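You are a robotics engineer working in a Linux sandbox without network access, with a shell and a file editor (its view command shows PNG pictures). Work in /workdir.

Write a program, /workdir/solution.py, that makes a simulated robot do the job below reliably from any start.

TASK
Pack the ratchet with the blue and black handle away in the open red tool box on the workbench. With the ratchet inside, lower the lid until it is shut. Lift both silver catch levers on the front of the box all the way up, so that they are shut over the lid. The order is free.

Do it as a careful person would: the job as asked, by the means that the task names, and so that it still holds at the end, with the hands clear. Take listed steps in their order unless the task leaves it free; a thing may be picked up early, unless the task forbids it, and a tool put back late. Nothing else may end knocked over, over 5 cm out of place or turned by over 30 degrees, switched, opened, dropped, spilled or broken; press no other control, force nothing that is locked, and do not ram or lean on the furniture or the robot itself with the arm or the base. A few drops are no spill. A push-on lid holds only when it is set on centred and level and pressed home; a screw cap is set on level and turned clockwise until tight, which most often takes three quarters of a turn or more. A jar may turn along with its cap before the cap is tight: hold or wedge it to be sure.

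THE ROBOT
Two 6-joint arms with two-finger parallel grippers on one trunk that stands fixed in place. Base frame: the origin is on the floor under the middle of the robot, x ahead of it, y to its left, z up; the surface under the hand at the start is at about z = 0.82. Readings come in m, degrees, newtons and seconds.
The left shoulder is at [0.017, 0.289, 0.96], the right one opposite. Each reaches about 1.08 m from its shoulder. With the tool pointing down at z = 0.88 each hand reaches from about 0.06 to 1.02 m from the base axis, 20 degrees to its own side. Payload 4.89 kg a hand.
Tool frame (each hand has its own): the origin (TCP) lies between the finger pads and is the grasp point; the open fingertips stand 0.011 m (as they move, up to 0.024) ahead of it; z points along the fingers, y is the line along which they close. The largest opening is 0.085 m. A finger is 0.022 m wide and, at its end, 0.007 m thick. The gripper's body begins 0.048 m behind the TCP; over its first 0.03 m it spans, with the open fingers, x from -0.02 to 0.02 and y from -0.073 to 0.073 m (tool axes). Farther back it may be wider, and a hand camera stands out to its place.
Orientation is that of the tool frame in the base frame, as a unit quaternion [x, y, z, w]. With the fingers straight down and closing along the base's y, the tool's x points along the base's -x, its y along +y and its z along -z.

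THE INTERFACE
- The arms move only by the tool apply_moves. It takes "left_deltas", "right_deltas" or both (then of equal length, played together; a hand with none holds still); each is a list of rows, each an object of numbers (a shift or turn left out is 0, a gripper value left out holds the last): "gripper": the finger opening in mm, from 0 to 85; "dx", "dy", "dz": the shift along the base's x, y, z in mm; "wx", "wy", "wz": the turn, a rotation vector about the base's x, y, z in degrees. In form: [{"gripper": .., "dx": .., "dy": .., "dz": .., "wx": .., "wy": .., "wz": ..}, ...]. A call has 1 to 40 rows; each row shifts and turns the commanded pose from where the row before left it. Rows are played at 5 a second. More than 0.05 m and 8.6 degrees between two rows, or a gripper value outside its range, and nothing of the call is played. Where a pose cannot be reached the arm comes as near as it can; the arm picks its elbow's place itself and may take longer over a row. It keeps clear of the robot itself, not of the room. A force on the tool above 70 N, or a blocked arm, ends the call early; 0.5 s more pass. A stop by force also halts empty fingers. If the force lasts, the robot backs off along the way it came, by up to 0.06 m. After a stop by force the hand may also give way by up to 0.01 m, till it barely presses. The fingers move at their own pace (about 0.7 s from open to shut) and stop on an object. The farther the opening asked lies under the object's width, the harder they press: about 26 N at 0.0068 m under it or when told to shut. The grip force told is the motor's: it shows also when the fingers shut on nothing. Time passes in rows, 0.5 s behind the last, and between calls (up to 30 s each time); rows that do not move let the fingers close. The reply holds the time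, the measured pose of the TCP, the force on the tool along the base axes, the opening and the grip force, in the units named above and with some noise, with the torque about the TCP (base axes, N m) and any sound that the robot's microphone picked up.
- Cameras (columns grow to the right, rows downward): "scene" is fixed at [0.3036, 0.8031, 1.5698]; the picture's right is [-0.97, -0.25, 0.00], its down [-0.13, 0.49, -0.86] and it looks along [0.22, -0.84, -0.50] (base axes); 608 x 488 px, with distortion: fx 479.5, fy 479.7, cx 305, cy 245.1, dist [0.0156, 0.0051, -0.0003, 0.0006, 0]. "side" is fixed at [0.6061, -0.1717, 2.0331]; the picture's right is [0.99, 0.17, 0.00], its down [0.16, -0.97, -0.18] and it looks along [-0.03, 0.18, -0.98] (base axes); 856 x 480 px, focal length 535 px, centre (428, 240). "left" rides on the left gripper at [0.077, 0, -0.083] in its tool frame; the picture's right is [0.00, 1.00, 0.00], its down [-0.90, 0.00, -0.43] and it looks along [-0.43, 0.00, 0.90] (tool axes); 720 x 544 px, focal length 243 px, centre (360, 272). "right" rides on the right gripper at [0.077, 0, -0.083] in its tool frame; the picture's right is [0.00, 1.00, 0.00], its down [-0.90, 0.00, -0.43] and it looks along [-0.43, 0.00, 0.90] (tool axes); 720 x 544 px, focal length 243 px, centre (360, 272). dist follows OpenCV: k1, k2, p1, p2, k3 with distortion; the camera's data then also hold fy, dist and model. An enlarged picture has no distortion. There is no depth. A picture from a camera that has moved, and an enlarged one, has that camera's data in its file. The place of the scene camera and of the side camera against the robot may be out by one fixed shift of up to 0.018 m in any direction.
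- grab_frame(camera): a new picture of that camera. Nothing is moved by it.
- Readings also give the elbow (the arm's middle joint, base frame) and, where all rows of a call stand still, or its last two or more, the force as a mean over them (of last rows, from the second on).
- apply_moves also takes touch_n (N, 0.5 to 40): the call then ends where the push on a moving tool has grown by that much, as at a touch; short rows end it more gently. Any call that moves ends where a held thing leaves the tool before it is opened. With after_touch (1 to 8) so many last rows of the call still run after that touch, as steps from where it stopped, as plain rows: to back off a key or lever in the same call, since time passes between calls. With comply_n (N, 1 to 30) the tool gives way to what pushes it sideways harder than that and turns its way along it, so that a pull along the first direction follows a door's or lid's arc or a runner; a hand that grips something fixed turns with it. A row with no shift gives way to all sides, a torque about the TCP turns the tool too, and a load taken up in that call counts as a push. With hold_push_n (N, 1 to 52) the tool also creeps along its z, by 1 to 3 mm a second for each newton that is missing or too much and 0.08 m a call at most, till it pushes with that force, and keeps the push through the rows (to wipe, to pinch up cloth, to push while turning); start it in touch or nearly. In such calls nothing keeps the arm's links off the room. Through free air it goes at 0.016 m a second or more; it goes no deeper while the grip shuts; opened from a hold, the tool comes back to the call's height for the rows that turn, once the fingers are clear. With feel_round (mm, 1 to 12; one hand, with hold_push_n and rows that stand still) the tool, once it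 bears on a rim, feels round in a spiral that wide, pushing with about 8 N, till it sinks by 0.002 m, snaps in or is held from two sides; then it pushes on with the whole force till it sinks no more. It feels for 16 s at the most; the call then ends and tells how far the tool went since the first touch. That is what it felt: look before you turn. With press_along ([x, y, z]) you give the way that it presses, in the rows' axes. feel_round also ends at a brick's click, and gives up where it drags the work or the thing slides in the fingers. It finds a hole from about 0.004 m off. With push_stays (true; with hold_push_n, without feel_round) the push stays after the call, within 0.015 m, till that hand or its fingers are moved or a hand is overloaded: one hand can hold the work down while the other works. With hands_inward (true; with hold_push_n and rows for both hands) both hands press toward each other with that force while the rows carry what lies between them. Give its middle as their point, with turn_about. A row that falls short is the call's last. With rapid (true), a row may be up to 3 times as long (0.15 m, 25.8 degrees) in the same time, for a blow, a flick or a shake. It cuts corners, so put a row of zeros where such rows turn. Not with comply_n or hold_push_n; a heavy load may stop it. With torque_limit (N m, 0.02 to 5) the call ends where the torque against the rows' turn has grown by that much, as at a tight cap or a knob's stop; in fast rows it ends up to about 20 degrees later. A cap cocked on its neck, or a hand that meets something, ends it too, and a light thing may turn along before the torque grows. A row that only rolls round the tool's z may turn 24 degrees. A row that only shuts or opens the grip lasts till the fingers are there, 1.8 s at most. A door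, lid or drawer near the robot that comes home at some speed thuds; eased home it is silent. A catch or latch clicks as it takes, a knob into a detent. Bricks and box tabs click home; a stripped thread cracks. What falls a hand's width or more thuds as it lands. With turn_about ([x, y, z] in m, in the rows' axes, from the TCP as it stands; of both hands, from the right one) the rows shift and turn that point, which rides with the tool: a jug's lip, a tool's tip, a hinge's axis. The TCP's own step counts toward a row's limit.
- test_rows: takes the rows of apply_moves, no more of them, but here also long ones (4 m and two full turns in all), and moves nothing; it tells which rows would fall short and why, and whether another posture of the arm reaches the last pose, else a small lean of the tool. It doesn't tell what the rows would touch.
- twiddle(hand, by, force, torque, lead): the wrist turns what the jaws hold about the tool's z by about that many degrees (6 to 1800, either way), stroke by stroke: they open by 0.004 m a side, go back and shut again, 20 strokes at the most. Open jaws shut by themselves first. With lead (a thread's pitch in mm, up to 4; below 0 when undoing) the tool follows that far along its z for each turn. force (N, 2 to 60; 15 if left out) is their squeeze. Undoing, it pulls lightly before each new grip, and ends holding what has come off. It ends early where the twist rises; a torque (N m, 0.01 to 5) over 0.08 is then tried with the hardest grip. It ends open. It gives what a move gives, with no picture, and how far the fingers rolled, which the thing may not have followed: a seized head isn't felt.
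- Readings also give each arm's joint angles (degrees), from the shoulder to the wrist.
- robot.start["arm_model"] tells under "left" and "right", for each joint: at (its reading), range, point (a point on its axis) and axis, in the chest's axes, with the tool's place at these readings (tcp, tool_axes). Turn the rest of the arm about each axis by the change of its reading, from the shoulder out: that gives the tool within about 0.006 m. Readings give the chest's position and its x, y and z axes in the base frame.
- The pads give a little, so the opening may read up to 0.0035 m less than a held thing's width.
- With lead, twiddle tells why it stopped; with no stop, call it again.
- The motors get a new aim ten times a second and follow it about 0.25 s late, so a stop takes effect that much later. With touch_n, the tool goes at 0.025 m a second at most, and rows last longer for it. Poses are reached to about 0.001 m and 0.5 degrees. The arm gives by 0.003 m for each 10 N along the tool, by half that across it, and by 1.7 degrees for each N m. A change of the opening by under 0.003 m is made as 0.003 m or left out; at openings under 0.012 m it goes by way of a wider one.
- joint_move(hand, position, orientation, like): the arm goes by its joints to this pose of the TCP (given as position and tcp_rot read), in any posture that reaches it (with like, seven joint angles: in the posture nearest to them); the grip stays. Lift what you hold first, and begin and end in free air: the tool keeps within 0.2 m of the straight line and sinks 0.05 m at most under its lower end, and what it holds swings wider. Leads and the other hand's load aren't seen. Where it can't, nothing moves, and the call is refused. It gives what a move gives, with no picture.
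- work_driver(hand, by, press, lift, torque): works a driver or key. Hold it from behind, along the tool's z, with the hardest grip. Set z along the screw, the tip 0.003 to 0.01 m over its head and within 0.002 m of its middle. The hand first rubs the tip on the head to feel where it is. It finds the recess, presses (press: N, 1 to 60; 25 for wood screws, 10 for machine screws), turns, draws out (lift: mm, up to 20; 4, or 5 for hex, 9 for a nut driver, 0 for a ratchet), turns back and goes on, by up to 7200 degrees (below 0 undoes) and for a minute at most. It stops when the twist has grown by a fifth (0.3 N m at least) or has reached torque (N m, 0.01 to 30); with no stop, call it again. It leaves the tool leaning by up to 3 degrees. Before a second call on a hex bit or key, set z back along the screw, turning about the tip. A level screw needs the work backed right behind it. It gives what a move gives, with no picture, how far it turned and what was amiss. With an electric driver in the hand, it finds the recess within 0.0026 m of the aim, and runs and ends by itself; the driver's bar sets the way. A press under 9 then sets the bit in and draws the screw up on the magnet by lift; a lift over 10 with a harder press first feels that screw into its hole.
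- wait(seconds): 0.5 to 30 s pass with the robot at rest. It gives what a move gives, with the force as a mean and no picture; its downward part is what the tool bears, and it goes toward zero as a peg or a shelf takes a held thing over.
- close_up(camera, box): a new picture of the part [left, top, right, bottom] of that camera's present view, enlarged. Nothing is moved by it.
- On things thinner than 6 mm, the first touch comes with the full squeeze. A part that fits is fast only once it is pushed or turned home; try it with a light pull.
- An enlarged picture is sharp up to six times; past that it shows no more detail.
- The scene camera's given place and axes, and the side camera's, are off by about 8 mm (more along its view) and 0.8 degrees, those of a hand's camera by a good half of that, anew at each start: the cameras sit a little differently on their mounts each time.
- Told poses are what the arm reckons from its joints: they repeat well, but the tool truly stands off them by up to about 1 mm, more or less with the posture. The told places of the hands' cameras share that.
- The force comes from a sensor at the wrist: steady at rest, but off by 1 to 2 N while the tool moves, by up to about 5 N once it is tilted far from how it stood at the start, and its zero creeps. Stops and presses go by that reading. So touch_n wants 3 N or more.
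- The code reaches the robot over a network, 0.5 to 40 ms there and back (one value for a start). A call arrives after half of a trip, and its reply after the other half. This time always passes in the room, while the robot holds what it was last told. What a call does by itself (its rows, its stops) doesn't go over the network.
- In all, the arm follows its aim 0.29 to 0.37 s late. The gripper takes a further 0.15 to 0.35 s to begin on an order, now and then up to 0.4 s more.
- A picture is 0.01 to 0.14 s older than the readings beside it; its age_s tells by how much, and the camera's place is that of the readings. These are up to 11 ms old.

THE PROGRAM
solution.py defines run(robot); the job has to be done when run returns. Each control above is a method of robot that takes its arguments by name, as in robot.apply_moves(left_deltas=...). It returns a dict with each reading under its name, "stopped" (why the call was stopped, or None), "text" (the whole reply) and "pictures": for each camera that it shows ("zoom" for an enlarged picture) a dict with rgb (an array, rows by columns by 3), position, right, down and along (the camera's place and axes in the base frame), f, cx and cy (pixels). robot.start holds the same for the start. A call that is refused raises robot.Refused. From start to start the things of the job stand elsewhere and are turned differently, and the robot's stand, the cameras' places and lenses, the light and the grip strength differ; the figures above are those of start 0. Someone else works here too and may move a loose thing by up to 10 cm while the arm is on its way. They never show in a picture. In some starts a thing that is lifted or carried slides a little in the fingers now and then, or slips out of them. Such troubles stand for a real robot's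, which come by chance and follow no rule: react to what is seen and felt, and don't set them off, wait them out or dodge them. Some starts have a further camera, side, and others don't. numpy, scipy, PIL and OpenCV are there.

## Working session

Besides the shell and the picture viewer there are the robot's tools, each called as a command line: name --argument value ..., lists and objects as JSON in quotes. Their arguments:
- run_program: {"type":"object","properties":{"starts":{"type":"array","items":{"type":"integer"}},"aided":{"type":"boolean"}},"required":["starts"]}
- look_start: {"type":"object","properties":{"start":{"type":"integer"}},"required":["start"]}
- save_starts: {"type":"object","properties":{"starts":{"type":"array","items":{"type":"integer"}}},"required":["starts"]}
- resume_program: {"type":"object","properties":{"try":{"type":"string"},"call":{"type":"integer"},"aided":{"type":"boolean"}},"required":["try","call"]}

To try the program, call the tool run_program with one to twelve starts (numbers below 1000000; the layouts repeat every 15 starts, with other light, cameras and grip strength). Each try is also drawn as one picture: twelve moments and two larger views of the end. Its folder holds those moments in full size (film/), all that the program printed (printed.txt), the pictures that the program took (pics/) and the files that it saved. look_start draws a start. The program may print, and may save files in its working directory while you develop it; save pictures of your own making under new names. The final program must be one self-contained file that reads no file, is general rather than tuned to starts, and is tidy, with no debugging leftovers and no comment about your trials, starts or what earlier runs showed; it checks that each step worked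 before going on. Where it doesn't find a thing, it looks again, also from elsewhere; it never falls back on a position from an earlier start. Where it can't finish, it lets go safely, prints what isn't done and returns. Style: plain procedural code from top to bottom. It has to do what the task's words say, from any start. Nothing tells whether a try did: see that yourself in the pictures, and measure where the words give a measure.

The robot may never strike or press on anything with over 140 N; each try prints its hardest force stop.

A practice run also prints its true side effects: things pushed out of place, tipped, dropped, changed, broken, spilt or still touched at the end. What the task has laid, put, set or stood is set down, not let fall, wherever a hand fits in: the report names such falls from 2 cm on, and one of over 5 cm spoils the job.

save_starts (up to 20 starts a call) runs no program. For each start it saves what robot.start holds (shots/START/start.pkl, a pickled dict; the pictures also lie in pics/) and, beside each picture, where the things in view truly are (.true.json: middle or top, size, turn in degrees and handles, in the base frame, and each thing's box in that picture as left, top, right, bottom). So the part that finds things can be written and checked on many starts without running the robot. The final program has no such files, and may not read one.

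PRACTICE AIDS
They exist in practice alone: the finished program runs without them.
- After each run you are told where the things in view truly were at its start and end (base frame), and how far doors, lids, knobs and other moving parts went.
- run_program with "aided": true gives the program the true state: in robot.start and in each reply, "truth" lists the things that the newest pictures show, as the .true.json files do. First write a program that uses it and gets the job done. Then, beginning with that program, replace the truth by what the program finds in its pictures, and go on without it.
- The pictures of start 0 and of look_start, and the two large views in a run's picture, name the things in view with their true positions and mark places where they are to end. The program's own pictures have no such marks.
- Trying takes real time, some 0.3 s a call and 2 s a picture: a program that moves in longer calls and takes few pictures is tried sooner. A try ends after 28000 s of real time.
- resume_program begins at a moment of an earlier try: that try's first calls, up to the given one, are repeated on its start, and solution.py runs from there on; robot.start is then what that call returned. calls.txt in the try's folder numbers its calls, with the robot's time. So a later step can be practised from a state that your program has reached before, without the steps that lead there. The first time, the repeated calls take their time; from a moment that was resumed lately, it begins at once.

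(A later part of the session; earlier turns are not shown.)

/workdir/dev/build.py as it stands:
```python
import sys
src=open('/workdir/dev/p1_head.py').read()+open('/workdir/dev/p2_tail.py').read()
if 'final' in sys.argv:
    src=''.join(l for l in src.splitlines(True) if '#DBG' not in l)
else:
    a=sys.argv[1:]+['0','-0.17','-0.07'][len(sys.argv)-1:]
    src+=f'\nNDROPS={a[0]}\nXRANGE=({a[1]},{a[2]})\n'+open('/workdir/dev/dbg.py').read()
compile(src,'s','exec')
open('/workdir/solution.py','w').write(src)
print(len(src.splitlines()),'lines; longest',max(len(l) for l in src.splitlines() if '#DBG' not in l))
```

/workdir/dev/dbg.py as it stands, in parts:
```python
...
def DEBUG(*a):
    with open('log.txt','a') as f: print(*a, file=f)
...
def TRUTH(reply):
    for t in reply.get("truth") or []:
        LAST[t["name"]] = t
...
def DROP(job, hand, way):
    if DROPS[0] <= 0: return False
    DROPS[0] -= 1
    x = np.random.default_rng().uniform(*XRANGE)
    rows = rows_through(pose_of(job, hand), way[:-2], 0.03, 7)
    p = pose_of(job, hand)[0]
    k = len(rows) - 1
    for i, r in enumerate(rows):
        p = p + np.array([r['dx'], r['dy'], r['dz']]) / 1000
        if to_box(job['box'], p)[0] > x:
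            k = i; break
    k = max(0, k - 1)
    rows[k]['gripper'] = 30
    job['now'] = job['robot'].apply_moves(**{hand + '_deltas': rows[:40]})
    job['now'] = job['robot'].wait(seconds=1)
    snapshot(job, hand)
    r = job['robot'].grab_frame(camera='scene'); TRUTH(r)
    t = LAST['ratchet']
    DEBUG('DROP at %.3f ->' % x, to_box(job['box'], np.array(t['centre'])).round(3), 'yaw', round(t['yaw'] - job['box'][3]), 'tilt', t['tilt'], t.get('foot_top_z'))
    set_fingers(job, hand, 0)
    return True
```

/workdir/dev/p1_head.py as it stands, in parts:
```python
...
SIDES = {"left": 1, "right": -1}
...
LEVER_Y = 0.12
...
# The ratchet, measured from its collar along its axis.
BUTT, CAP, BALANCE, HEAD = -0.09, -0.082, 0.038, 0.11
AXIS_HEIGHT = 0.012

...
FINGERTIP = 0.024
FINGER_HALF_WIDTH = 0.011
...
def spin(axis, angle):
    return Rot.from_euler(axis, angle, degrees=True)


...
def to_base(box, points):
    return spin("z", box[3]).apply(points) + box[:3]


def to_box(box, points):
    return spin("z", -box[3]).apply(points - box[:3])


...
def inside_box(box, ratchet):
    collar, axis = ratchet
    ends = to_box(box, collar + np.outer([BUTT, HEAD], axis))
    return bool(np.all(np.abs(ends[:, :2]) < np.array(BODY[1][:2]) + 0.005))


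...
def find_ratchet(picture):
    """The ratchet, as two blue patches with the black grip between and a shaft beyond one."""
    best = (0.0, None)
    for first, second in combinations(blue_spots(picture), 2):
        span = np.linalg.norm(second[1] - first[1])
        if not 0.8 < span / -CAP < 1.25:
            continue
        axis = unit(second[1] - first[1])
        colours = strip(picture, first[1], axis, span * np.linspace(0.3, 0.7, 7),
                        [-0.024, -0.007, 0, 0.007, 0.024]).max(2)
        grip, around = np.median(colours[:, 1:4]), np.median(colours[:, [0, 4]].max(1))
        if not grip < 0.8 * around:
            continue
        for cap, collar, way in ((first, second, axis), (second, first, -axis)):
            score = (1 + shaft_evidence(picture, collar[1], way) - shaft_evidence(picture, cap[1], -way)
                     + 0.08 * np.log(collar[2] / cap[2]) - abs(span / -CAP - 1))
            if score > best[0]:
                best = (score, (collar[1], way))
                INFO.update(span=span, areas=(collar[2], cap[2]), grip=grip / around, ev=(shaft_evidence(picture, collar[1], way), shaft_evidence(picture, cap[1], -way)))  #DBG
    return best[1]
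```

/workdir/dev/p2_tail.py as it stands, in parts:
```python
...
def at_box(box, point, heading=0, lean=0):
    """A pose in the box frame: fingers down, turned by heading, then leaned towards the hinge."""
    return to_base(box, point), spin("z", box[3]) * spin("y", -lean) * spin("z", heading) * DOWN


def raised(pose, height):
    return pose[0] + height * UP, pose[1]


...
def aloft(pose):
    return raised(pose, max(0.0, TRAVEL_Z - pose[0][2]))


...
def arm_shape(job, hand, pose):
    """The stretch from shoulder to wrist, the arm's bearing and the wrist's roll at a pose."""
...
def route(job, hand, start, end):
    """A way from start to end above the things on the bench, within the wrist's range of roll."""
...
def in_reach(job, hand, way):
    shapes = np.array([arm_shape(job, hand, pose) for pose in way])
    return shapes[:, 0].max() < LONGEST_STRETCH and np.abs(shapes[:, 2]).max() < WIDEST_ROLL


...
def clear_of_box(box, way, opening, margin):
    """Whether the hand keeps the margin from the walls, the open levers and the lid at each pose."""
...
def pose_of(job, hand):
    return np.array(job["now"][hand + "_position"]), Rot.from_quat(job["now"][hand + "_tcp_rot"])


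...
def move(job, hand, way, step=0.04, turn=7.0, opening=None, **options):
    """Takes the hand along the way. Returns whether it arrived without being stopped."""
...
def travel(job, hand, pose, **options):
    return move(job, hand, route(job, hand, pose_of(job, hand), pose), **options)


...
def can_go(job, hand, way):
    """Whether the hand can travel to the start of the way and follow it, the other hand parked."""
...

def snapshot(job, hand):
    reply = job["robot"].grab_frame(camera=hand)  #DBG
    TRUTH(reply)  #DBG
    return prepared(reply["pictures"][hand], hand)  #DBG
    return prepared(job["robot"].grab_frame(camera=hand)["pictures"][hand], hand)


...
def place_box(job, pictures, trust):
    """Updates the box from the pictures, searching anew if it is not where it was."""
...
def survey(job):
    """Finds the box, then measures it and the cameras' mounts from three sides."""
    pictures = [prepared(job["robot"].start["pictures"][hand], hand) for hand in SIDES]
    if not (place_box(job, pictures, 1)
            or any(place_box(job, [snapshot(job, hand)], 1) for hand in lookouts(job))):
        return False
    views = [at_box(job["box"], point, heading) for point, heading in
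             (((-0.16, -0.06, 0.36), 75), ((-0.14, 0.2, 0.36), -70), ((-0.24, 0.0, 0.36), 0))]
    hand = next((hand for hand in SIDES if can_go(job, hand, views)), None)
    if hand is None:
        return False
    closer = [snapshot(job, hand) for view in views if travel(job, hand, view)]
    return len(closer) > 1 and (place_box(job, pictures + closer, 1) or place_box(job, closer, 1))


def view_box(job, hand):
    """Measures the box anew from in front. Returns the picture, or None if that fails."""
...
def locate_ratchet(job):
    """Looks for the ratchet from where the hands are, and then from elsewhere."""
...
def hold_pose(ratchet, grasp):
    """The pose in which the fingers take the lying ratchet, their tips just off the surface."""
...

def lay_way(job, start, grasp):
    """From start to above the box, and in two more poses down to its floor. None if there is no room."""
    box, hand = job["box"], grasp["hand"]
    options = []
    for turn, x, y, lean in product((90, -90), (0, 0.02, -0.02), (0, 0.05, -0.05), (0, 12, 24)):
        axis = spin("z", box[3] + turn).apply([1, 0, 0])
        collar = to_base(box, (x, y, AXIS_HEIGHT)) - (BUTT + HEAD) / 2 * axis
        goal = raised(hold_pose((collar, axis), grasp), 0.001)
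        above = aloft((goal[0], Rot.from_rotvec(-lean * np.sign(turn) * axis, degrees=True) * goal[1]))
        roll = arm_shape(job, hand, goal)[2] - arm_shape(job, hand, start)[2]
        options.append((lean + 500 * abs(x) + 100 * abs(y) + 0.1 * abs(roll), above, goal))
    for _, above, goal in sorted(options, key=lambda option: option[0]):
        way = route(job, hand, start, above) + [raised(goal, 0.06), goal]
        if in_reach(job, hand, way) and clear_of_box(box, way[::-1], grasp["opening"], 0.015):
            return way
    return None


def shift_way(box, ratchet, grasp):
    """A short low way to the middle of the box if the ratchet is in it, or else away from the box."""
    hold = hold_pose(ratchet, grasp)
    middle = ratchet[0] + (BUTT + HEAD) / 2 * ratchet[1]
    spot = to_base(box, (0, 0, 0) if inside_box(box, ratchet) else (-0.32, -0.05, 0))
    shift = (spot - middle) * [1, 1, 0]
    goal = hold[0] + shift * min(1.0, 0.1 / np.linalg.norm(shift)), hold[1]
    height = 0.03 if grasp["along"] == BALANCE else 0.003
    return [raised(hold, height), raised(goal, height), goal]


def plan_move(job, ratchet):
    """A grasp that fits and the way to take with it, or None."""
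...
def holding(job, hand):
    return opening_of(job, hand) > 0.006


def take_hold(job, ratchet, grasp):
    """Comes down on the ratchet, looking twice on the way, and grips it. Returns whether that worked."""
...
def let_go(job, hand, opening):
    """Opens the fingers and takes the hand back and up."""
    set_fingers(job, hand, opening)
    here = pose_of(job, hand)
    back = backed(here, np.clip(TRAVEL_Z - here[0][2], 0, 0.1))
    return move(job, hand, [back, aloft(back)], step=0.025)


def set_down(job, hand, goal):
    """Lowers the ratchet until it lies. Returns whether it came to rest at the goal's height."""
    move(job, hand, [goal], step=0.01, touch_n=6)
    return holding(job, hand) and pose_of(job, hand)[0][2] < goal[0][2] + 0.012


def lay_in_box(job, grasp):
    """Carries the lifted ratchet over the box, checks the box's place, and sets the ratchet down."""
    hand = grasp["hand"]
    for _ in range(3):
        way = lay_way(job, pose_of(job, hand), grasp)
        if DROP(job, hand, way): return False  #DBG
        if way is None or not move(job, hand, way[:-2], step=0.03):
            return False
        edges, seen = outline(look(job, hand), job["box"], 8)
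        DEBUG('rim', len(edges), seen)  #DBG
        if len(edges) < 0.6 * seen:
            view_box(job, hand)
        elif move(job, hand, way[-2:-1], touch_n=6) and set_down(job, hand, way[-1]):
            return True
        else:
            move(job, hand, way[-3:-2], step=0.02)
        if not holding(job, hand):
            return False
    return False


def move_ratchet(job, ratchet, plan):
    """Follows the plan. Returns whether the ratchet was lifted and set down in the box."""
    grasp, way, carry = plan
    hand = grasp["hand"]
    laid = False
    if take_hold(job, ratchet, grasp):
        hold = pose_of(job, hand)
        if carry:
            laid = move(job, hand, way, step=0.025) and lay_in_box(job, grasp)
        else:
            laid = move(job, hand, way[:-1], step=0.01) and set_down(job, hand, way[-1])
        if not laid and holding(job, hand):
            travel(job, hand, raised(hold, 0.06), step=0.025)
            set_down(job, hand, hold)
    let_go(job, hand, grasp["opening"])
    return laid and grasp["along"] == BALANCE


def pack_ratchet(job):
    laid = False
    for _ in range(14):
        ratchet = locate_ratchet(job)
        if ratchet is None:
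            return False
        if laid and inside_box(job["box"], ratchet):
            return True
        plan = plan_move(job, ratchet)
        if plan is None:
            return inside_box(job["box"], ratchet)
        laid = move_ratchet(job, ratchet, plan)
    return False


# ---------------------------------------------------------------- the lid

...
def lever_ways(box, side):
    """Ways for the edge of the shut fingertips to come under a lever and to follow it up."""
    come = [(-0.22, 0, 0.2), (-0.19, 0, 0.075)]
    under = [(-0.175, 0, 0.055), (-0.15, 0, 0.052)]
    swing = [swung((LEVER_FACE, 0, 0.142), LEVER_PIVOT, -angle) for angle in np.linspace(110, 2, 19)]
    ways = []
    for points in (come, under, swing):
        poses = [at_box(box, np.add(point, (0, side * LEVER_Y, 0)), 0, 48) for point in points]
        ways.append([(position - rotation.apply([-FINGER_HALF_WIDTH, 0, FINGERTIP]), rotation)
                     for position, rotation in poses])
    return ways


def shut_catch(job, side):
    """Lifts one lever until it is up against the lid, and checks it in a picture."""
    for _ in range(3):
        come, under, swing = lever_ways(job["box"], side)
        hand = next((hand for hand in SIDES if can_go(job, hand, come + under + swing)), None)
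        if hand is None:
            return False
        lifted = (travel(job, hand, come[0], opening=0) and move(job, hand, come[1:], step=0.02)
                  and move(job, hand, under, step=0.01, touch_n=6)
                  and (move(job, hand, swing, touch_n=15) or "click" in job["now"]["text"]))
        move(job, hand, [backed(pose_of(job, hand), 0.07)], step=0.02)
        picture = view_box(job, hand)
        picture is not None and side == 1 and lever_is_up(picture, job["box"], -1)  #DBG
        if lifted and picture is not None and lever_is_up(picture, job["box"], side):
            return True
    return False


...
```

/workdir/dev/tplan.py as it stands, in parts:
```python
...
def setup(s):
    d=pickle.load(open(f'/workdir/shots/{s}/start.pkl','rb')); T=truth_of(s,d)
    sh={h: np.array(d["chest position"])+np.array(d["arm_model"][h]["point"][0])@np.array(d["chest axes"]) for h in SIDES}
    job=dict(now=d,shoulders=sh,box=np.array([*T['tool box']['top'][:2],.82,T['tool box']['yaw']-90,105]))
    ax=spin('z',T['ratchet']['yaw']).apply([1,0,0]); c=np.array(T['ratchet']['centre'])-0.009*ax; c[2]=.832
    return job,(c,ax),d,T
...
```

```bash
cd /workdir && grep -h DROP runs/012_start10[5-8]/log.txt; python3 - <<'EOF'
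s=open('dev/p1_head.py').read()
s=s.replace("AXIS_HEIGHT = 0.012","AXIS_HEIGHT = 0.018")
s=s.replace("+ 0.08 * np.log(collar[2] / cap[2])","+ 0.08 * np.clip(np.log(collar[2] / cap[2]), -0.4, 0.4)")
open('dev/p1_head.py','w').write(s)
s=open('dev/p2_tail.py').read()
s=s.replace('''def raised(pose, height):''','''def edge_pose(box, point, lean):
    """The leaning pose that puts the far edge of the fingertips on a point of the box frame."""
    position, rotation = at_box(box, point, 0, lean)
    return position - rotation.apply([-FINGER_HALF_WIDTH, 0, FINGERTIP]), rotation


def raised(pose, height):''')
old=s[s.index("    ways = []\n    for points in (come, under, swing):"):s.index("def shut_catch")]
s=s.replace(old,'''    return [[edge_pose(box, np.add(point, (0, side * LEVER_Y, 0)), 48) for point in points]
            for points in (come, under, swing)]


''')
old=s[s.index("def lay_way"):s.index("def shift_way")]
s=s.replace(old,'''def lay_way(job, start, grasp):
    """From start, in between the levers, to above the box and in two more poses down to its floor."""
    box, hand = job["box"], grasp["hand"]
    options = []
    for turn, x, y, lean in product((90, -90), (0, 0.02, -0.02), (0, 0.05, -0.05), (0, 12, 24)):
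        axis = spin("z", box[3] + turn).apply([1, 0, 0])
        collars = to_base(box, [(-0.25, 0, AXIS_HEIGHT), (-0.07, 0, AXIS_HEIGHT), (x, y, AXIS_HEIGHT)])
        holds = [hold_pose((collar - MIDDLE * axis, axis), grasp) for collar in collars]
        leaning = Rot.from_rotvec(-lean * np.sign(turn) * axis, degrees=True)
        way = [aloft((position, leaning * rotation)) for position, rotation in holds]
        roll = arm_shape(job, hand, way[-1])[2] - arm_shape(job, hand, start)[2]
        options.append((lean + 500 * abs(x) + 100 * abs(y) + 0.1 * abs(roll),
                        way + [raised(holds[-1], 0.06), raised(holds[-1], 0.001)]))
    for _, way in sorted(options, key=lambda option: option[0]):
        if in_reach(job, hand, way) and clear_of_box(box, way[::-1], grasp["opening"], 0.015):
            return route(job, hand, start, way[0])[:-1] + way
    return None


''')
s=s.replace("ratchet[0] + (BUTT + HEAD) / 2 * ratchet[1]","ratchet[0] + MIDDLE * ratchet[1]")
old=s[s.index("def pack_ratchet"):s.index("# ---------------------------------------------------------------- the lid")]
s=s.replace(old,'''def rake_out(job, ratchet):
    """Reaches down the front wall between the levers and draws what lies there onto the open bench.

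    If there is no room for the fingertips behind it, they first ease the box back a little.
    """
    box = job["box"]
    y = 0.0 if ratchet is None else np.clip(to_box(box, ratchet[0] + MIDDLE * ratchet[1])[1], -0.02, 0.02)
    above, wall, floor, eased, eased_floor, out = (edge_pose(box, (x, y, z), 28) for x, z in (
        (-0.12, 0.2), (-0.104, 0.06), (-0.104, 0.014), (-0.08, 0.06), (-0.082, 0.014), (-0.27, 0.014)))
    hand = next((hand for hand in SIDES if can_go(job, hand, [above, wall, floor, out])), None)
    if hand is None or not travel(job, hand, above, opening=0.05):
        return
    if not move(job, hand, [wall, floor], touch_n=6):
        if np.linalg.norm((box - job["first box"])[:2]) < 0.015:
            move(job, hand, [wall, eased], touch_n=25)
            move(job, hand, [raised(eased_floor, 0.04), eased_floor], touch_n=10)
    height = pose_of(job, hand)[0][2] - floor[0][2]
    DEBUG('rake', hand, round(y, 3), round(height, 4))  #DBG
    move(job, hand, [raised(out, height)], touch_n=25)
    let_go(job, hand, 0.05)
    view_box(job, hand)


def pack_ratchet(job):
    laid, misses, rakes = False, 0, 0
    for _ in range(25):
        ratchet = locate_ratchet(job)
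        inside = ratchet is not None and inside_box(job["box"], ratchet)
        if inside and laid:
            return True
        plan = None if ratchet is None or misses > 2 else plan_move(job, ratchet)
        if plan is not None:
            held = take_hold(job, ratchet, plan[0])
            laid = held and move_ratchet(job, *plan)
            let_go(job, plan[0]["hand"], plan[0]["opening"])
            misses = 0 if held else misses + 1
        elif inside or rakes > 2:
            return inside
        else:
            rake_out(job, ratchet)
            misses, rakes = 0, rakes + 1
    return False


''')
old=s[s.index("def move_ratchet"):s.index("def rake_out")]
s=s.replace(old,'''def move_ratchet(job, grasp, way, carry):
    """Moves the held ratchet as planned, or else puts it back. Returns whether it is laid in the box."""
    hand = grasp["hand"]
    hold = pose_of(job, hand)
    if carry:
        done = move(job, hand, way, step=0.025) and lay_in_box(job, grasp)
    else:
        done = move(job, hand, way[:-1], step=0.01) and set_down(job, hand, way[-1])
    if not done and holding(job, hand):
        travel(job, hand, raised(hold, 0.06), step=0.025)
        set_down(job, hand, hold)
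    return done and grasp["along"] == BALANCE


''')
s=s.replace('''    return len(closer) > 1 and (place_box(job, pictures + closer, 1) or place_box(job, closer, 1))''','''    found = len(closer) > 1 and (place_box(job, pictures + closer, 1) or place_box(job, closer, 1))
    job["first box"] = job["box"]
    return found''')
s=s.replace("if way is None or not move(job, hand, way[:-2], step=0.03):","if way is None or not move(job, hand, way[:-2], step=0.035):")
open('dev/p2_tail.py','w').write(s)
s=open('dev/p1_head.py').read()
s=s.replace("BUTT, CAP, BALANCE, HEAD = -0.09, -0.082, 0.038, 0.11","BUTT, CAP, MIDDLE, BALANCE, HEAD = -0.09, -0.082, 0.01, 0.038, 0.11")
open('dev/p1_head.py','w').write(s)
s=open('dev/dbg.py').read()
s=s.replace("way[:-2], 0.03, 7)","way[:-2], 0.035, 7)").replace("    r = job['robot'].grab_frame(camera='scene'); TRUTH(r)\n","")
s=s.replace("    snapshot(job, hand)\n","    TRUTH(job['robot'].grab_frame(camera='scene'))\n")
open('dev/dbg.py','w').write(s)
EOF
python3 dev/build.py 3 -0.135 -0.06; sed -i "s/c\[2\]=.832/c[2]=.838/; s/'goal'.*'stretch/'goal',to_box(job['box'],w[-1][0]).round(3),'lean',round(apart(w[-3],w[-1])[1]),'stretch/" dev/tplan.py; cd /tmp && python3 /workdir/dev/tplan.py | grep -v == | cut -c1-70; rm -f /tmp/log.txt
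```

```text
DROP at -0.158 -> [-0.177 -0.139  0.016] yaw 97 tilt 0 [0.82, 0.852]
DROP at -0.106 -> [-0.198 -0.068  0.016] yaw 67 tilt 0 [0.82, 0.852]
DROP at -0.150 -> [-0.149 -0.061  0.016] yaw 84 tilt 0 [0.82, 0.852]
DROP at -0.141 -> [-0.396  0.217  0.016] yaw -145 tilt 1 [0.819, 0.853]
DROP at -0.176 -> [-0.31  -0.008  0.016] yaw -7 tilt 0 [0.82, 0.852]
DROP at -0.111 -> [-0.146  0.002  0.016] yaw 76 tilt 0 [0.82, 0.852]
DROP at -0.190 -> [-0.195 -0.149  0.015] yaw 69 tilt 0 [0.82, 0.852]
DROP at -0.168 -> [-0.196 -0.031  0.015] yaw 76 tilt 0 [0.82, 0.852]
DROP at -0.105 -> [-0.145 -0.036  0.06 ] yaw 97 tilt 28 [0.819, 0.942]
DROP at -0.152 -> [-0.24  -0.09   0.016] yaw -60 tilt 0 [0.82, 0.852]
DROP at -0.115 -> [-0.201 -0.058  0.016] yaw -83 tilt 0 [0.82, 0.852]
DROP at -0.132 -> [-0.171 -0.035  0.016] yaw -116 tilt 0 [0.82, 0.852]
923 lines; longest 231
   0.23s goal [0.    0.028 0.028] lean 0 stretch 0.772 lid [np.float64
   0.23s goal [ 0.    -0.028  0.028] lean 0 stretch 0.687 lid [np.floa
   0.25s goal [0.    0.028 0.028] lean 12 stretch 0.798 lid [np.float6
   0.29s goal [ 0.    -0.028  0.028] lean 0 stretch 0.776 lid [np.floa
   0.27s goal [ 0.    -0.028  0.028] lean 0 stretch 0.645 lid [np.floa
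   0.23s goal [-0.     0.028  0.028] lean 0 stretch 0.631 lid [np.floa
   0.32s goal [ 0.    -0.078  0.028] lean 12 stretch 0.774 lid [np.flo
   0.29s goal [ 0.    -0.078  0.028] lean 0 stretch 0.798 lid [np.floa
   0.27s goal [ 0.    -0.022  0.028] lean 0 stretch 0.779 lid [np.floa
   0.26s goal [ 0.    -0.078  0.028] lean 0 stretch 0.776 lid [np.floa
   0.28s goal [0.    0.028 0.028] lean 0 stretch 0.662 lid [np.float64
   0.27s goal [ 0.    -0.028  0.028] lean 0 stretch 0.739 lid [np.floa
   0.25s goal [ 0.    -0.028  0.028] lean 0 stretch 0.717 lid [np.floa
   0.49s goal [ 0.    -0.028  0.028] lean 12 stretch 0.794 lid [np.flo
   3.65s goal [0.    0.08  0.028] lean 0 stretch 0.627 lid [np.float64
[0.16505187 0.         0.3237031 ] [0.16505187 0.         0.3237031 ]
[0.16508213 0.         0.32365988]
```

run_program --starts '[110,111,112,113,114,115]' --aided true

```text
start 110: the program ran to its end; ended at 273 s after 161 calls; force stops 0; side effects: none; picture: runs/013_start110/film.png
truly, at the start (base frame, m): ratchet middle [0.277, -0.055, 0.836], turned 113.0 degrees; tool box top [0.654, 0.104, 0.822], turned 92.0 degrees; tool box lid middle [0.825, 0.109, 1.037], turned to 105.0 degrees (shut 0.0, open 105.0); left tool box catch middle [0.523, 0.22, 0.902], turned to 100.0 degrees (shut 0.0, open 100.0); right tool box catch middle [0.53, -0.02, 0.902], turned to 100.0 degrees (shut 0.0, open 100.0)
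truly, at the end (base frame, m): ratchet middle [0.657, 0.105, 0.839], turned -88.0 degrees; tool box top [0.654, 0.104, 0.822], turned 92.0 degrees; tool box lid middle [0.825, 0.109, 1.037], turned to 105.0 degrees (shut 0.0, open 105.0); left tool box catch middle [0.523, 0.22, 0.902], turned to 100.0 degrees (shut 0.0, open 100.0); right tool box catch middle [0.53, -0.02, 0.902], turned to 100.0 degrees (shut 0.0, open 100.0); red tool box middle [0.654, 0.104, 0.885], turned 92.0 degrees; white cable's plug middle [0.822, 0.202, 0.824], turned -175.0 degrees; yellow flange bolt middle [0.6, -0.18, 0.84], turned -90.0 degrees; yellow flange bolt middle [0.612, -0.215, 0.84], turned -53.0 degrees; white cable's coupler middle [0.847, 0.322, 0.824], turned -74.0 degrees; yellow flange bolt middle [0.6, -0.25, 0.84], turned -16.0 degrees; white cable middle [0.89, 0.31, 0.823]; yellow flange bolt middle [0.612, -0.285, 0.84], turned 21.0 degrees; 13 mm spanner middle [0.37, -0.5, 0.824], turned 0.0 degrees; nut middle [0.715, -0.305, 0.838], turned -80.0 degrees; washer middle [0.763, -0.302, 0.835], turned -90.0 degrees
truly, parts that move: tool box lid turns from 0 (shut) to 105 (open) degrees: 105 at the start, 105 to 105 on the way, 105 at the end; left tool box catch turns from 0 (shut) to 100 (open) degrees: 100 at the start, 100 to 100 on the way, 100 at the end; right tool box catch turns from 0 (shut) to 100 (open) degrees: 100 at the start, 100 to 100 on the way, 100 at the end
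packed

start 111: the program ran to its end; ended at 89 s after 50 calls; force stops 0; side effects: none; picture: runs/013_start111/film.png
truly, at the start (base frame, m): ratchet middle [0.463, -0.264, 0.836], turned -179.0 degrees; tool box top [0.78, 0.13, 0.822], turned 90.0 degrees; tool box lid middle [0.951, 0.13, 1.037], turned to 105.0 degrees (shut 0.0, open 105.0); left tool box catch middle [0.653, 0.25, 0.902], turned to 100.0 degrees (shut 0.0, open 100.0); right tool box catch middle [0.653, 0.01, 0.902], turned to 100.0 degrees (shut 0.0, open 100.0)
truly, at the end (base frame, m): ratchet middle [0.781, 0.13, 0.839], turned -97.0 degrees; tool box top [0.78, 0.13, 0.822], turned 90.0 degrees; tool box lid middle [0.951, 0.13, 1.037], turned to 105.0 degrees (shut 0.0, open 105.0); left tool box catch middle [0.653, 0.25, 0.902], turned to 100.0 degrees (shut 0.0, open 100.0); right tool box catch middle [0.653, 0.01, 0.902], turned to 100.0 degrees (shut 0.0, open 100.0); red tool box middle [0.78, 0.13, 0.885], turned 90.0 degrees; yellow flange bolt middle [0.7, -0.13, 0.84], turned -90.0 degrees; yellow flange bolt middle [0.712, -0.165, 0.84], turned -53.0 degrees; white cable's plug middle [0.922, 0.252, 0.824], turned -175.0 degrees; yellow flange bolt middle [0.7, -0.2, 0.84], turned -16.0 degrees; yellow flange bolt middle [0.712, -0.235, 0.84], turned 21.0 degrees; nut middle [0.815, -0.255, 0.838], turned -80.0 degrees; washer middle [0.863, -0.252, 0.835], turned -90.0 degrees; nut middle [0.847, -0.28, 0.838], turned -20.0 degrees; steel parts dish middle [0.835, -0.28, 0.841], turned -85.0 degrees; nut middle [0.81, -0.3, 0.838], turned -50.0 degrees
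truly, parts that move: tool box lid turns from 0 (shut) to 105 (open) degrees: 105 at the start, 105 to 105 on the way, 105 at the end; left tool box catch turns from 0 (shut) to 100 (open) degrees: 100 at the start, 100 to 100 on the way, 100 at the end; right tool box catch turns from 0 (shut) to 100 (open) degrees: 100 at the start, 100 to 100 on the way, 100 at the end
packed

start 112: the program ran to its end; ended at 216 s after 122 calls; force stops 0; side effects: ratchet was dropped, not set down; ratchet was let fall 18 cm into its place; picture: runs/013_start112/film.png
truly, at the start (base frame, m): ratchet middle [0.459, -0.355, 0.836], turned -38.0 degrees; tool box top [0.741, 0.165, 0.822], turned 84.0 degrees; tool box lid middle [0.911, 0.147, 1.037], turned to 105.0 degrees (shut 0.0, open 105.0); left tool box catch middle [0.627, 0.297, 0.902], turned to 100.0 degrees (shut 0.0, open 100.0); right tool box catch middle [0.602, 0.059, 0.902], turned to 100.0 degrees (shut 0.0, open 100.0)
truly, at the end (base frame, m): ratchet middle [0.692, 0.174, 0.839], turned -97.0 degrees; tool box top [0.758, 0.163, 0.822], turned 84.0 degrees; tool box lid middle [0.927, 0.144, 1.037], turned to 105.0 degrees (shut 0.0, open 105.0); left tool box catch middle [0.644, 0.297, 0.902], turned to 100.0 degrees (shut 0.0, open 100.0); right tool box catch middle [0.617, 0.058, 0.902], turned to 100.0 degrees (shut 0.0, open 100.0); red tool box middle [0.757, 0.163, 0.885], turned 84.0 degrees; white cable's plug middle [0.922, 0.202, 0.824], turned -175.0 degrees; white cable's coupler middle [0.947, 0.322, 0.824], turned -74.0 degrees; white cable middle [0.99, 0.31, 0.823]; yellow flange bolt middle [0.7, -0.18, 0.84], turned -90.0 degrees; yellow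 flange bolt middle [0.712, -0.215, 0.84], turned -53.0 degrees; yellow flange bolt middle [0.7, -0.25, 0.84], turned -16.0 degrees; 13 mm spanner middle [0.47, -0.5, 0.824], turned 0.0 degrees
truly, parts that move: tool box lid turns from 0 (shut) to 105 (open) degrees: 105 at the start, 105 to 105 on the way, 105 at the end; left tool box catch turns from 0 (shut) to 100 (open) degrees: 100 at the start, 100 to 100 on the way, 100 at the end; right tool box catch turns from 0 (shut) to 100 (open) degrees: 100 at the start, 100 to 100 on the way, 100 at the end
packed

start 113: the program ran to its end; ended at 48 s after 26 calls; force stops 0; side effects: ratchet was dropped, not set down; ratchet was let fall 18 cm into its place; picture: runs/013_start113/film.png
truly, at the start (base frame, m): ratchet middle [0.458, -0.239, 0.836], turned 18.0 degrees; tool box top [0.73, 0.08, 0.822], turned 90.0 degrees; tool box lid middle [0.901, 0.08, 1.037], turned to 105.0 degrees (shut 0.0, open 105.0); left tool box catch middle [0.603, 0.2, 0.902], turned to 100.0 degrees (shut 0.0, open 100.0); right tool box catch middle [0.603, -0.04, 0.902], turned to 100.0 degrees (shut 0.0, open 100.0)
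truly, at the end (base frame, m): ratchet middle [0.678, 0.076, 0.839], turned 92.0 degrees; tool box top [0.73, 0.08, 0.822], turned 90.0 degrees; tool box lid middle [0.901, 0.08, 1.037], turned to 105.0 degrees (shut 0.0, open 105.0); left tool box catch middle [0.603, 0.2, 0.902], turned to 100.0 degrees (shut 0.0, open 100.0); right tool box catch middle [0.603, -0.04, 0.902], turned to 100.0 degrees (shut 0.0, open 100.0); red tool box middle [0.73, 0.08, 0.885], turned 90.0 degrees; yellow flange bolt middle [0.65, -0.18, 0.84], turned -90.0 degrees; yellow flange bolt middle [0.662, -0.215, 0.84], turned -53.0 degrees; white cable's coupler middle [0.897, 0.322, 0.824], turned -74.0 degrees; yellow flange bolt middle [0.65, -0.25, 0.84], turned -16.0 degrees; white cable middle [0.94, 0.31, 0.823]; yellow flange bolt middle [0.662, -0.285, 0.84], turned 21.0 degrees; nut middle [0.765, -0.305, 0.838], turned -80.0 degrees; washer middle [0.813, -0.302, 0.835], turned -90.0 degrees; nut middle [0.797, -0.33, 0.838], turned -20.0 degrees; steel parts dish middle [0.785, -0.33, 0.841], turned -85.0 degrees
truly, parts that move: tool box lid turns from 0 (shut) to 105 (open) degrees: 105 at the start, 105 to 105 on the way, 105 at the end; left tool box catch turns from 0 (shut) to 100 (open) degrees: 100 at the start, 100 to 100 on the way, 100 at the end; right tool box catch turns from 0 (shut) to 100 (open) degrees: 100 at the start, 100 to 100 on the way, 100 at the end
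packed

start 114: the program ran to its end; ended at 219 s after 127 calls; force stops 0; side effects: ratchet was dropped, not set down; ratchet was let fall 17 cm into its place; picture: runs/013_start114/film.png
truly, at the start (base frame, m): ratchet middle [0.477, -0.329, 0.836], turned -132.0 degrees; tool box top [0.73, 0.13, 0.822], turned 90.0 degrees; tool box lid middle [0.901, 0.13, 1.037], turned to 105.0 degrees (shut 0.0, open 105.0); left tool box catch middle [0.603, 0.25, 0.902], turned to 100.0 degrees (shut 0.0, open 100.0); right tool box catch middle [0.603, 0.01, 0.902], turned to 100.0 degrees (shut 0.0, open 100.0)
truly, at the end (base frame, m): ratchet middle [0.755, 0.132, 0.836], turned -100.0 degrees; tool box top [0.748, 0.131, 0.822], turned 90.0 degrees; tool box lid middle [0.919, 0.131, 1.037], turned to 105.0 degrees (shut 0.0, open 105.0); left tool box catch middle [0.62, 0.252, 0.902], turned to 99.1 degrees (shut 0.0, open 100.0); right tool box catch middle [0.62, 0.012, 0.902], turned to 100.0 degrees (shut 0.0, open 100.0); red tool box middle [0.748, 0.131, 0.885], turned 90.0 degrees; yellow flange bolt middle [0.65, -0.13, 0.84], turned -90.0 degrees; yellow flange bolt middle [0.662, -0.165, 0.84], turned -53.0 degrees; yellow flange bolt middle [0.65, -0.2, 0.84], turned -16.0 degrees; white cable's coupler middle [0.897, 0.372, 0.824], turned -74.0 degrees; white cable middle [0.94, 0.36, 0.823]; yellow flange bolt middle [0.662, -0.235, 0.84], turned 21.0 degrees; nut middle [0.765, -0.255, 0.838], turned -80.0 degrees; washer middle [0.813, -0.252, 0.835], turned -90.0 degrees; nut middle [0.797, -0.28, 0.838], turned -20.0 degrees; steel parts dish middle [0.785, -0.28, 0.841], turned -85.0 degrees
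truly, parts that move: tool box lid turns from 0 (shut) to 105 (open) degrees: 105 at the start, 105 to 105 on the way, 105 at the end; left tool box catch turns from 0 (shut) to 100 (open) degrees: 100 at the start, 99 to 100 on the way, 99.1 at the end; right tool box catch turns from 0 (shut) to 100 (open) degrees: 100 at the start, 100 to 100 on the way, 100 at the end
packed

start 115: the program ran to its end; ended at 143 s after 84 calls; force stops 0; side effects: ratchet was dropped, not set down; ratchet was let fall 17 cm into its place; picture: runs/013_start115/film.png
truly, at the start (base frame, m): ratchet middle [0.295, -0.075, 0.836], turned 132.0 degrees; tool box top [0.68, 0.08, 0.822], turned 90.0 degrees; tool box lid middle [0.851, 0.08, 1.037], turned to 105.0 degrees (shut 0.0, open 105.0); left tool box catch middle [0.553, 0.2, 0.902], turned to 100.0 degrees (shut 0.0, open 100.0); right tool box catch middle [0.553, -0.04, 0.902], turned to 100.0 degrees (shut 0.0, open 100.0)
truly, at the end (base frame, m): ratchet middle [0.704, 0.083, 0.836], turned 94.0 degrees; tool box top [0.697, 0.079, 0.822], turned 90.0 degrees; tool box lid middle [0.868, 0.078, 1.037], turned to 105.0 degrees (shut 0.0, open 105.0); left tool box catch middle [0.57, 0.199, 0.902], turned to 100.0 degrees (shut 0.0, open 100.0); right tool box catch middle [0.569, -0.041, 0.902], turned to 100.0 degrees (shut 0.0, open 100.0); red tool box middle [0.697, 0.079, 0.885], turned 90.0 degrees; white cable's coupler middle [0.847, 0.322, 0.824], turned -74.0 degrees; white cable middle [0.89, 0.31, 0.823]; yellow flange bolt middle [0.6, -0.18, 0.84], turned -90.0 degrees; yellow flange bolt middle [0.612, -0.215, 0.84], turned -53.0 degrees; yellow flange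 bolt middle [0.6, -0.25, 0.84], turned -16.0 degrees; 13 mm spanner middle [0.37, -0.5, 0.824], turned 0.0 degrees; yellow flange bolt middle [0.612, -0.285, 0.84], turned 21.0 degrees
truly, parts that move: tool box lid turns from 0 (shut) to 105 (open) degrees: 105 at the start, 105 to 105 on the way, 105 at the end; left tool box catch turns from 0 (shut) to 100 (open) degrees: 100 at the start, 100 to 100 on the way, 100 at the end; right tool box catch turns from 0 (shut) to 100 (open) degrees: 100 at the start, 100 to 100 on the way, 100 at the end
packed
```

```bash
cd /workdir && python3 dev/logs.py 013 | grep -v "fingers .* 0 0.0 " | cut -c1-140 | uniq | head -130
```

```text
== 013_start110
     box err mm [-3.9  0.2  1.8] yaw 0.49 lid 105.1 [105.0, 100.0, 100.0]
     box err mm [-3.1  2.2  0.9] yaw 0.31 lid 104.7 [105.0, 100.0, 100.0]
   plan left 0.038 [ -0.   0. 180.] True
     ratchet [ 0.281 -0.063  0.838] err along -0.0 across -0.0 yaw 4.6 tilt 0 span 0.087 [0.19 0.05]
   collar [0.1303 0.1926]
   plan left 0.038 [ -0.   0. 180.] True
   DROP at -0.100 -> [-0.251  0.002  0.017] yaw -106 tilt 0 [0.82, 0.852]
   plan left 0.038 [-0.  0.  0.] True
   DROP at -0.100 -> [-0.182  0.029  0.017] yaw -66 tilt 0 [0.82, 0.852]
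   plan left 0.038 [ 12. -15.   0.] True
   DROP at -0.126 -> [-0.158  0.011  0.017] yaw -93 tilt 0 [0.82, 0.852]
     ratchet None ([0.499, 0.108, 0.836], -91.0, 0)
   plan left -0.03 [24.  0.  0.] False
   fingers left 0 0.0265 [0.6, -0.3, 0.3] []
     moved left t 125.2 [0.469, 0.1338, 0.8587] off 0.0748 0.4 F [0.6, -0.1, -0.2] w 0.0 stopped in row 4 : the held thing left the tool; th
   plan left 0.07 [24.  0.  0.] False
   plan left -0.03 [24.  0.  0.] False
   fingers left 0 0.026 [0.1, -0.9, -0.4] []
     moved left t 160.9 [0.4726, 0.1309, 0.8591] off 0.0756 0.4 F [1.2, 0.2, -0.1] w 0.0 stopped in row 4 : the held thing left the tool; th
   plan left 0.07 [24.  0.  0.] False
     ratchet [0.507 0.107 0.838] err along 1.8 across -2.2 yaw -8.3 tilt 0 span 0.076 [0.2 0. ]
   plan left 0.07 [24.  0.  0.] False
   rake left -0.002 0.0004
     moved left t 219.3 [0.3675, 0.09, 0.8503] off 0.0013 0.8 F [4.7, -1.9, 2.4] w 0.05  []
     box err mm [-4.   2.1  1.3] yaw 0.36 lid 104.3 [105.0, 100.0, 100.0]
   plan left 0.038 [-0.  0.  0.] True
     moved left t 251.2 [0.6591, 0.0752, 0.8827] off 0.0355 0.3 F [-0.3, 0.4, 0.3] w 0.0 stopped in row 3 : the held thing left the tool; th
   plan left 0.038 [-0.  0.  0.] False
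== 013_start111
   plan right 0.038 [ -0.   0. 180.] True
   collar [0.0698]
   plan right 0.038 [ -0.   0. 180.] True
   DROP at -0.094 -> [-0.019  0.002  0.018] yaw -96 tilt 0 [0.823, 0.855]
   plan right 0.038 [-12.  30.   0.] False
== 013_start112
     box err mm [-1.2  4.6  0.6] yaw 0.15 lid 105.2 [105.0, 100.0, 100.0]
     ratchet [ 0.456 -0.342  0.838] err along -1.5 across 7.7 yaw 1.3 tilt 0 span 0.080 [0.18 0.03]
   plan right 0.038 [-0.  0.  0.] True
     moved right t 34.4 [0.4861, -0.3649, 0.9654] off 0.0696 0.2 F [0.1, 0.1, 0.1] w 0.0 stopped in row 6 : the held thing left the tool; th
   plan right 0.038 [-0.  0.  0.] True
   DROP at -0.124 -> [-0.132  0.021  0.016] yaw -83 tilt 0 [0.82, 0.852]
     ratchet None ([0.613, 0.199, 0.836], -89.0, 0)
     moved left t 89.8 [0.6212, 0.1969, 0.8598] off 0.0096 0.4 F [1.1, -0.9, -0.3] w 0.0504 stopped in row 6 : TOUCH w []
     moved left t 92.9 [0.6406, 0.1948, 0.8969] off 0.0032 0.6 F [-6.7, 0.9, 1.7] w 0.0508  []
     moved left t 94.0 [0.6412, 0.1951, 0.8938] off 0.0435 0.4 F [1.4, -0.4, -0.6] w 0.0504 stopped in row 2 : TOUCH w []
   rake left 0.02 0.0435
     box err mm [-3.1  0.3  0.6] yaw 0.28 lid 104.7 [105.0, 100.0, 100.0]
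   plan left -0.03 [24.  0.  0.] False
     moved left t 126.7 [0.5597, 0.2386, 1.0298] off 0.0053 0.5 F [0.7, -0.1, -0.7] w 0.0448  []
   plan left -0.03 [24.  0.  0.] False
     moved left t 142.1 [0.564, 0.2393, 1.0289] off 0.0061 0.5 F [1.5, -0.4, -0.6] w 0.0448  []
     ratchet [0.62  0.21  0.838] err along -1.5 across -2.1 yaw 4.3 tilt 0 span 0.081 [0.22 0.06]
   rake left 0.02 0.0006
     moved left t 162.3 [0.4742, 0.2139, 0.8511] off 0.0014 0.3 F [4.8, -1.1, 2.4] w 0.05  []
     box err mm [-2.8  0.5  0.9] yaw 0.32 lid 104.9 [105.0, 100.0, 100.0]
   plan left 0.038 [-0.  0.  0.] True
   DROP at -0.122 -> [-0.192  0.006  0.017] yaw -90 tilt 0 [0.82, 0.852]
   plan left 0.038 [-0.  0.  0.] True
   DROP at -0.065 -> [-0.069  0.004  0.02 ] yaw -91 tilt 0 [0.823, 0.855]
== 013_start113
     box err mm [-3.5 -3.  -0. ] yaw 0.32 lid 105.3 [105.0, 100.0, 100.0]
     ratchet [ 0.449 -0.234  0.838] err along 1.8 across 8.0 yaw 1.5 tilt 0 span 0.081 [0.15 0.02]
   plan right 0.038 [-0.  0.  0.] True
   DROP at -0.070 -> [-0.054 -0.005  0.019] yaw 92 tilt 0 [0.823, 0.855]
== 013_start114
     box err mm [-2.7  4.7  0.2] yaw -0.23 lid 104.6 [105.0, 100.0, 100.0]
     ratchet [ 0.478 -0.319  0.838] err along 1.1 across -6.1 yaw -2.1 tilt 0 span 0.082 [0.19 0.03]
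   plan right 0.038 [ -0.   0. 180.] True
     moved right t 35.2 [0.4509, -0.3465, 0.9222] off 0.1128 0.4 F [-0.1, 0.6, -0.4] w 0.0 stopped in row 4 : the held thing left the tool; 
   plan right 0.038 [ -0.   0. 180.] True
     moved right t 51.7 [0.4564, -0.3497, 0.9449] off 0.0901 0.1 F [0.3, 0.5, -0.7] w 0.0 stopped in row 5 : the held thing left the tool; t
   plan right 0.038 [ -0.   0. 180.] True
   DROP at -0.122 -> [-0.128  0.011  0.016] yaw -97 tilt 0 [0.82, 0.852]
     ratchet None ([0.602, 0.139, 0.836], -97.0, 0)
     moved left t 98.8 [0.6058, 0.1381, 0.8642] off 0.0140 0.5 F [0.6, 0.7, 2.0] w 0.0504 stopped in row 6 : TOUCH w []
     moved left t 101.7 [0.6259, 0.1374, 0.8966] off 0.0034 0.5 F [-8.1, 1.6, 2.5] w 0.0508  []
     moved left t 102.7 [0.6274, 0.1379, 0.8955] off 0.0453 0.2 F [1.0, 1.5, 1.2] w 0.0504 stopped in row 2 : TOUCH w []
   rake left 0.009 0.0453
   plan left 0.07 [24.  0.  0.] False
     ratchet None ([0.602, 0.139, 0.836], -97.0, 0)
   plan left 0.07 [24.  0.  0.] False
     ratchet None ([0.602, 0.139, 0.836], -97.0, 0)
   plan left 0.07 [24.  0.  0.] False
     ratchet None ([0.602, 0.139, 0.836], -97.0, 0)
   rake left 0.008 0.0003
     moved left t 169.4 [0.4576, 0.1383, 0.8508] off 0.0010 0.3 F [5.2, 1.9, 4.1] w 0.0504  []
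     ratchet [0.437 0.103 0.838] err along 0.4 across -1.0 yaw -6.0 tilt 0 span 0.079 [0.14 0.  ]
   plan left 0.038 [-0.  0.  0.] True
   DROP at -0.094 -> [ 0.012 -0.001  0.016] yaw -100 tilt 126 [0.811, 0.86]
     ratchet [0.759 0.137 0.838] err along 1.3 across -3.5 yaw -0.9 tilt 126 span 0.083 [0.27 0.04]
   plan left 0.038 [-0.  0.  0.] False
     ratchet [0.758 0.137 0.838] err along 1.5 across -4.1 yaw -1.3 tilt 126 span 0.083 [0.31 0.04]
     ratchet [0.758 0.137 0.838] err along 1.9 across -4.1 yaw -4.0 tilt 126 span 0.086 [0.24 0.  ]
   fingers left 0 0.0148 [1.0, 0.3, 1.4] []
     ratchet [0.752 0.14  0.838] err along 1.8 across -4.1 yaw -0.6 tilt 126 span 0.083 [0.29 0.04]
== 013_start115
     box err mm [-5.1  2.3  1.6] yaw 0.41 lid 104.6 [105.0, 100.0, 100.0]
   plan left 0.038 [ -0.   0. 180.] True
   DROP at -0.125 -> [-0.134 -0.015  0.055] yaw 87 tilt 25 [0.817, 0.931]
     ratchet None ([0.548, 0.064, 0.874], 87.0, 25)
     ratchet [0.565 0.075 0.838] err along 21.1 across -16.2 yaw 13.9 tilt 25 span 0.071 [0.2 0.1]
     moved left t 64.5 [0.5576, 0.0853, 0.9023] off 0.0530 0.5 F [1.4, 0.2, 2.3] w 0.0496 stopped in row 5 : TOUCH w []
     moved left t 66.4 [0.5762, 0.0848, 0.8961] off 0.0045 0.6 F [-10.8, -1.0, 4.2] w 0.05  []
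     moved left t 67.4 [0.5769, 0.0848, 0.8958] off 0.0465 0.4 F [-0.2, -0.6, 0.6] w 0.0496 stopped in row 2 : TOUCH w []
   rake left 0.006 0.0465
     box err mm [-3.2  0.9  1.6] yaw 0.05 lid 104.3 [105.0, 100.0, 100.0]
   plan left 0.038 [ -0.   0. 180.] True
   DROP at -0.070 -> [-0.021 -0.007  0.018] yaw 94 tilt 127 [0.811, 0.86]
     ratchet [0.676 0.058 0.838] err along -3.5 across 3.5 yaw 1.6 tilt 127 span 0.082 [0.22 0.05]
   plan left -0.07 [ -0. -15. 180.] False
     ratchet [0.676 0.064 0.838] err along 2.3 across 3.2 yaw 0.7 tilt 127 span 0.084 [0.28 0.06]
     ratchet [0.676 0.064 0.838] err along 2.7 across 3.4 yaw 0.9 tilt 127 span 0.085 [0.21 0.07]
   fingers left 0 0.0268 [0.7, 0.3, 0.6] []
     ratchet [0.703 0.067 0.838] err along 0.4 across 3.2 yaw 0.2 tilt 127 span 0.082 [0.23 0.03]
   plan left 0.038 [ -0.   0. 180.] False
     ratchet [0.703 0.062 0.838] err along -4.7 across 3.2 yaw 0.6 tilt 127 span 0.083 [0.23 0.04]
     ratchet [0.703 0.06  0.838] err along -6.4 across 3.5 yaw 1.5 tilt 127 span 0.087 [0.18 0.08]
     ratchet [0.702 0.07  0.838] err along -4.1 across 3.2 yaw 0.6 tilt 127 span 0.081 [0.23 0.03]
```

```bash
cd /workdir && grep -v "^fit\|box err" runs/013_start110/log.txt | head -12; grep -v "^fit\|box err" runs/013_start111/log.txt | head -12; ls runs/013_start110/pics | grep png | head -12; ls runs/013_start111/pics | grep png | head -14
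```

```text
  ratchet [ 0.284 -0.064  0.838] err along -2.0 across -3.2 yaw -0.6 tilt 0 span 0.082 [0.26 0.02]
plan left 0.038 [ -0.   0. 180.] True
  ratchet [ 0.281 -0.064  0.838] err along -1.3 across -0.2 yaw -0.2 tilt 0 span 0.084 [0.24 0.  ]
  ratchet [ 0.281 -0.063  0.838] err along -0.0 across -0.0 yaw 4.6 tilt 0 span 0.087 [0.19 0.05]
fingers left 0 0.0 [0.1, 0.0, 0.2] []
collar [0.1303 0.1926]
fingers left 0.045 0.0452 [0.2, 0.0, 0.2] []
  ratchet [0.376 0.03  0.838] err along 0.5 across 3.1 yaw -0.0 tilt 0 span 0.084 [0.2  0.05]
plan left 0.038 [ -0.   0. 180.] True
  ratchet [0.378 0.03  0.838] err along -1.3 across 2.7 yaw -0.4 tilt 0 span 0.084 [0.21 0.05]
  ratchet [0.378 0.03  0.838] err along -0.7 across 2.7 yaw -0.3 tilt 0 span 0.085 [0.24 0.07]
fingers left 0 0.0155 [0.4, -0.6, 0.4] []
  ratchet [ 0.472 -0.26   0.838] err along -0.0 across -4.2 yaw 0.2 tilt 0 span 0.082 [0.13 0.06]
plan right 0.038 [ -0.   0. 180.] True
  ratchet [ 0.472 -0.265  0.838] err along -0.5 across 0.8 yaw -0.3 tilt 0 span 0.084 [0.22 0.07]
  ratchet [ 0.471 -0.268  0.838] err along 0.3 across -2.2 yaw -0.2 tilt 0 span 0.086 [0.25 0.04]
fingers right 0 0.0 [0.4, -0.9, 0.2] []
collar [0.0698]
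fingers right 0.045 0.0451 [0.3, -0.9, 0.3] []
  ratchet [ 0.46  -0.338  0.838] err along -0.8 across -0.9 yaw -0.5 tilt 0 span 0.084 [0.17 0.09]
plan right 0.038 [ -0.   0. 180.] True
  ratchet [ 0.46  -0.339  0.838] err along -0.5 across 0.4 yaw -0.4 tilt 0 span 0.084 [0.21 0.08]
  ratchet [ 0.459 -0.339  0.838] err along 0.3 across 0.2 yaw -0.6 tilt 0 span 0.086 [0.24 0.07]
fingers right 0 0.0155 [0.3, 0.1, 0.9] []
000_left.png
000_right.png
000_scene.png
000_side.png
005_left.png
008_left.png
010_left.png
011_left.png
015_left.png
017_left.png
021_left.png
025_left.png
000_left.png
000_right.png
000_scene.png
000_side.png
005_left.png
008_left.png
010_left.png
011_left.png
016_right.png
019_right.png
023_right.png
026_right.png
030_right.png
032_right.png
```

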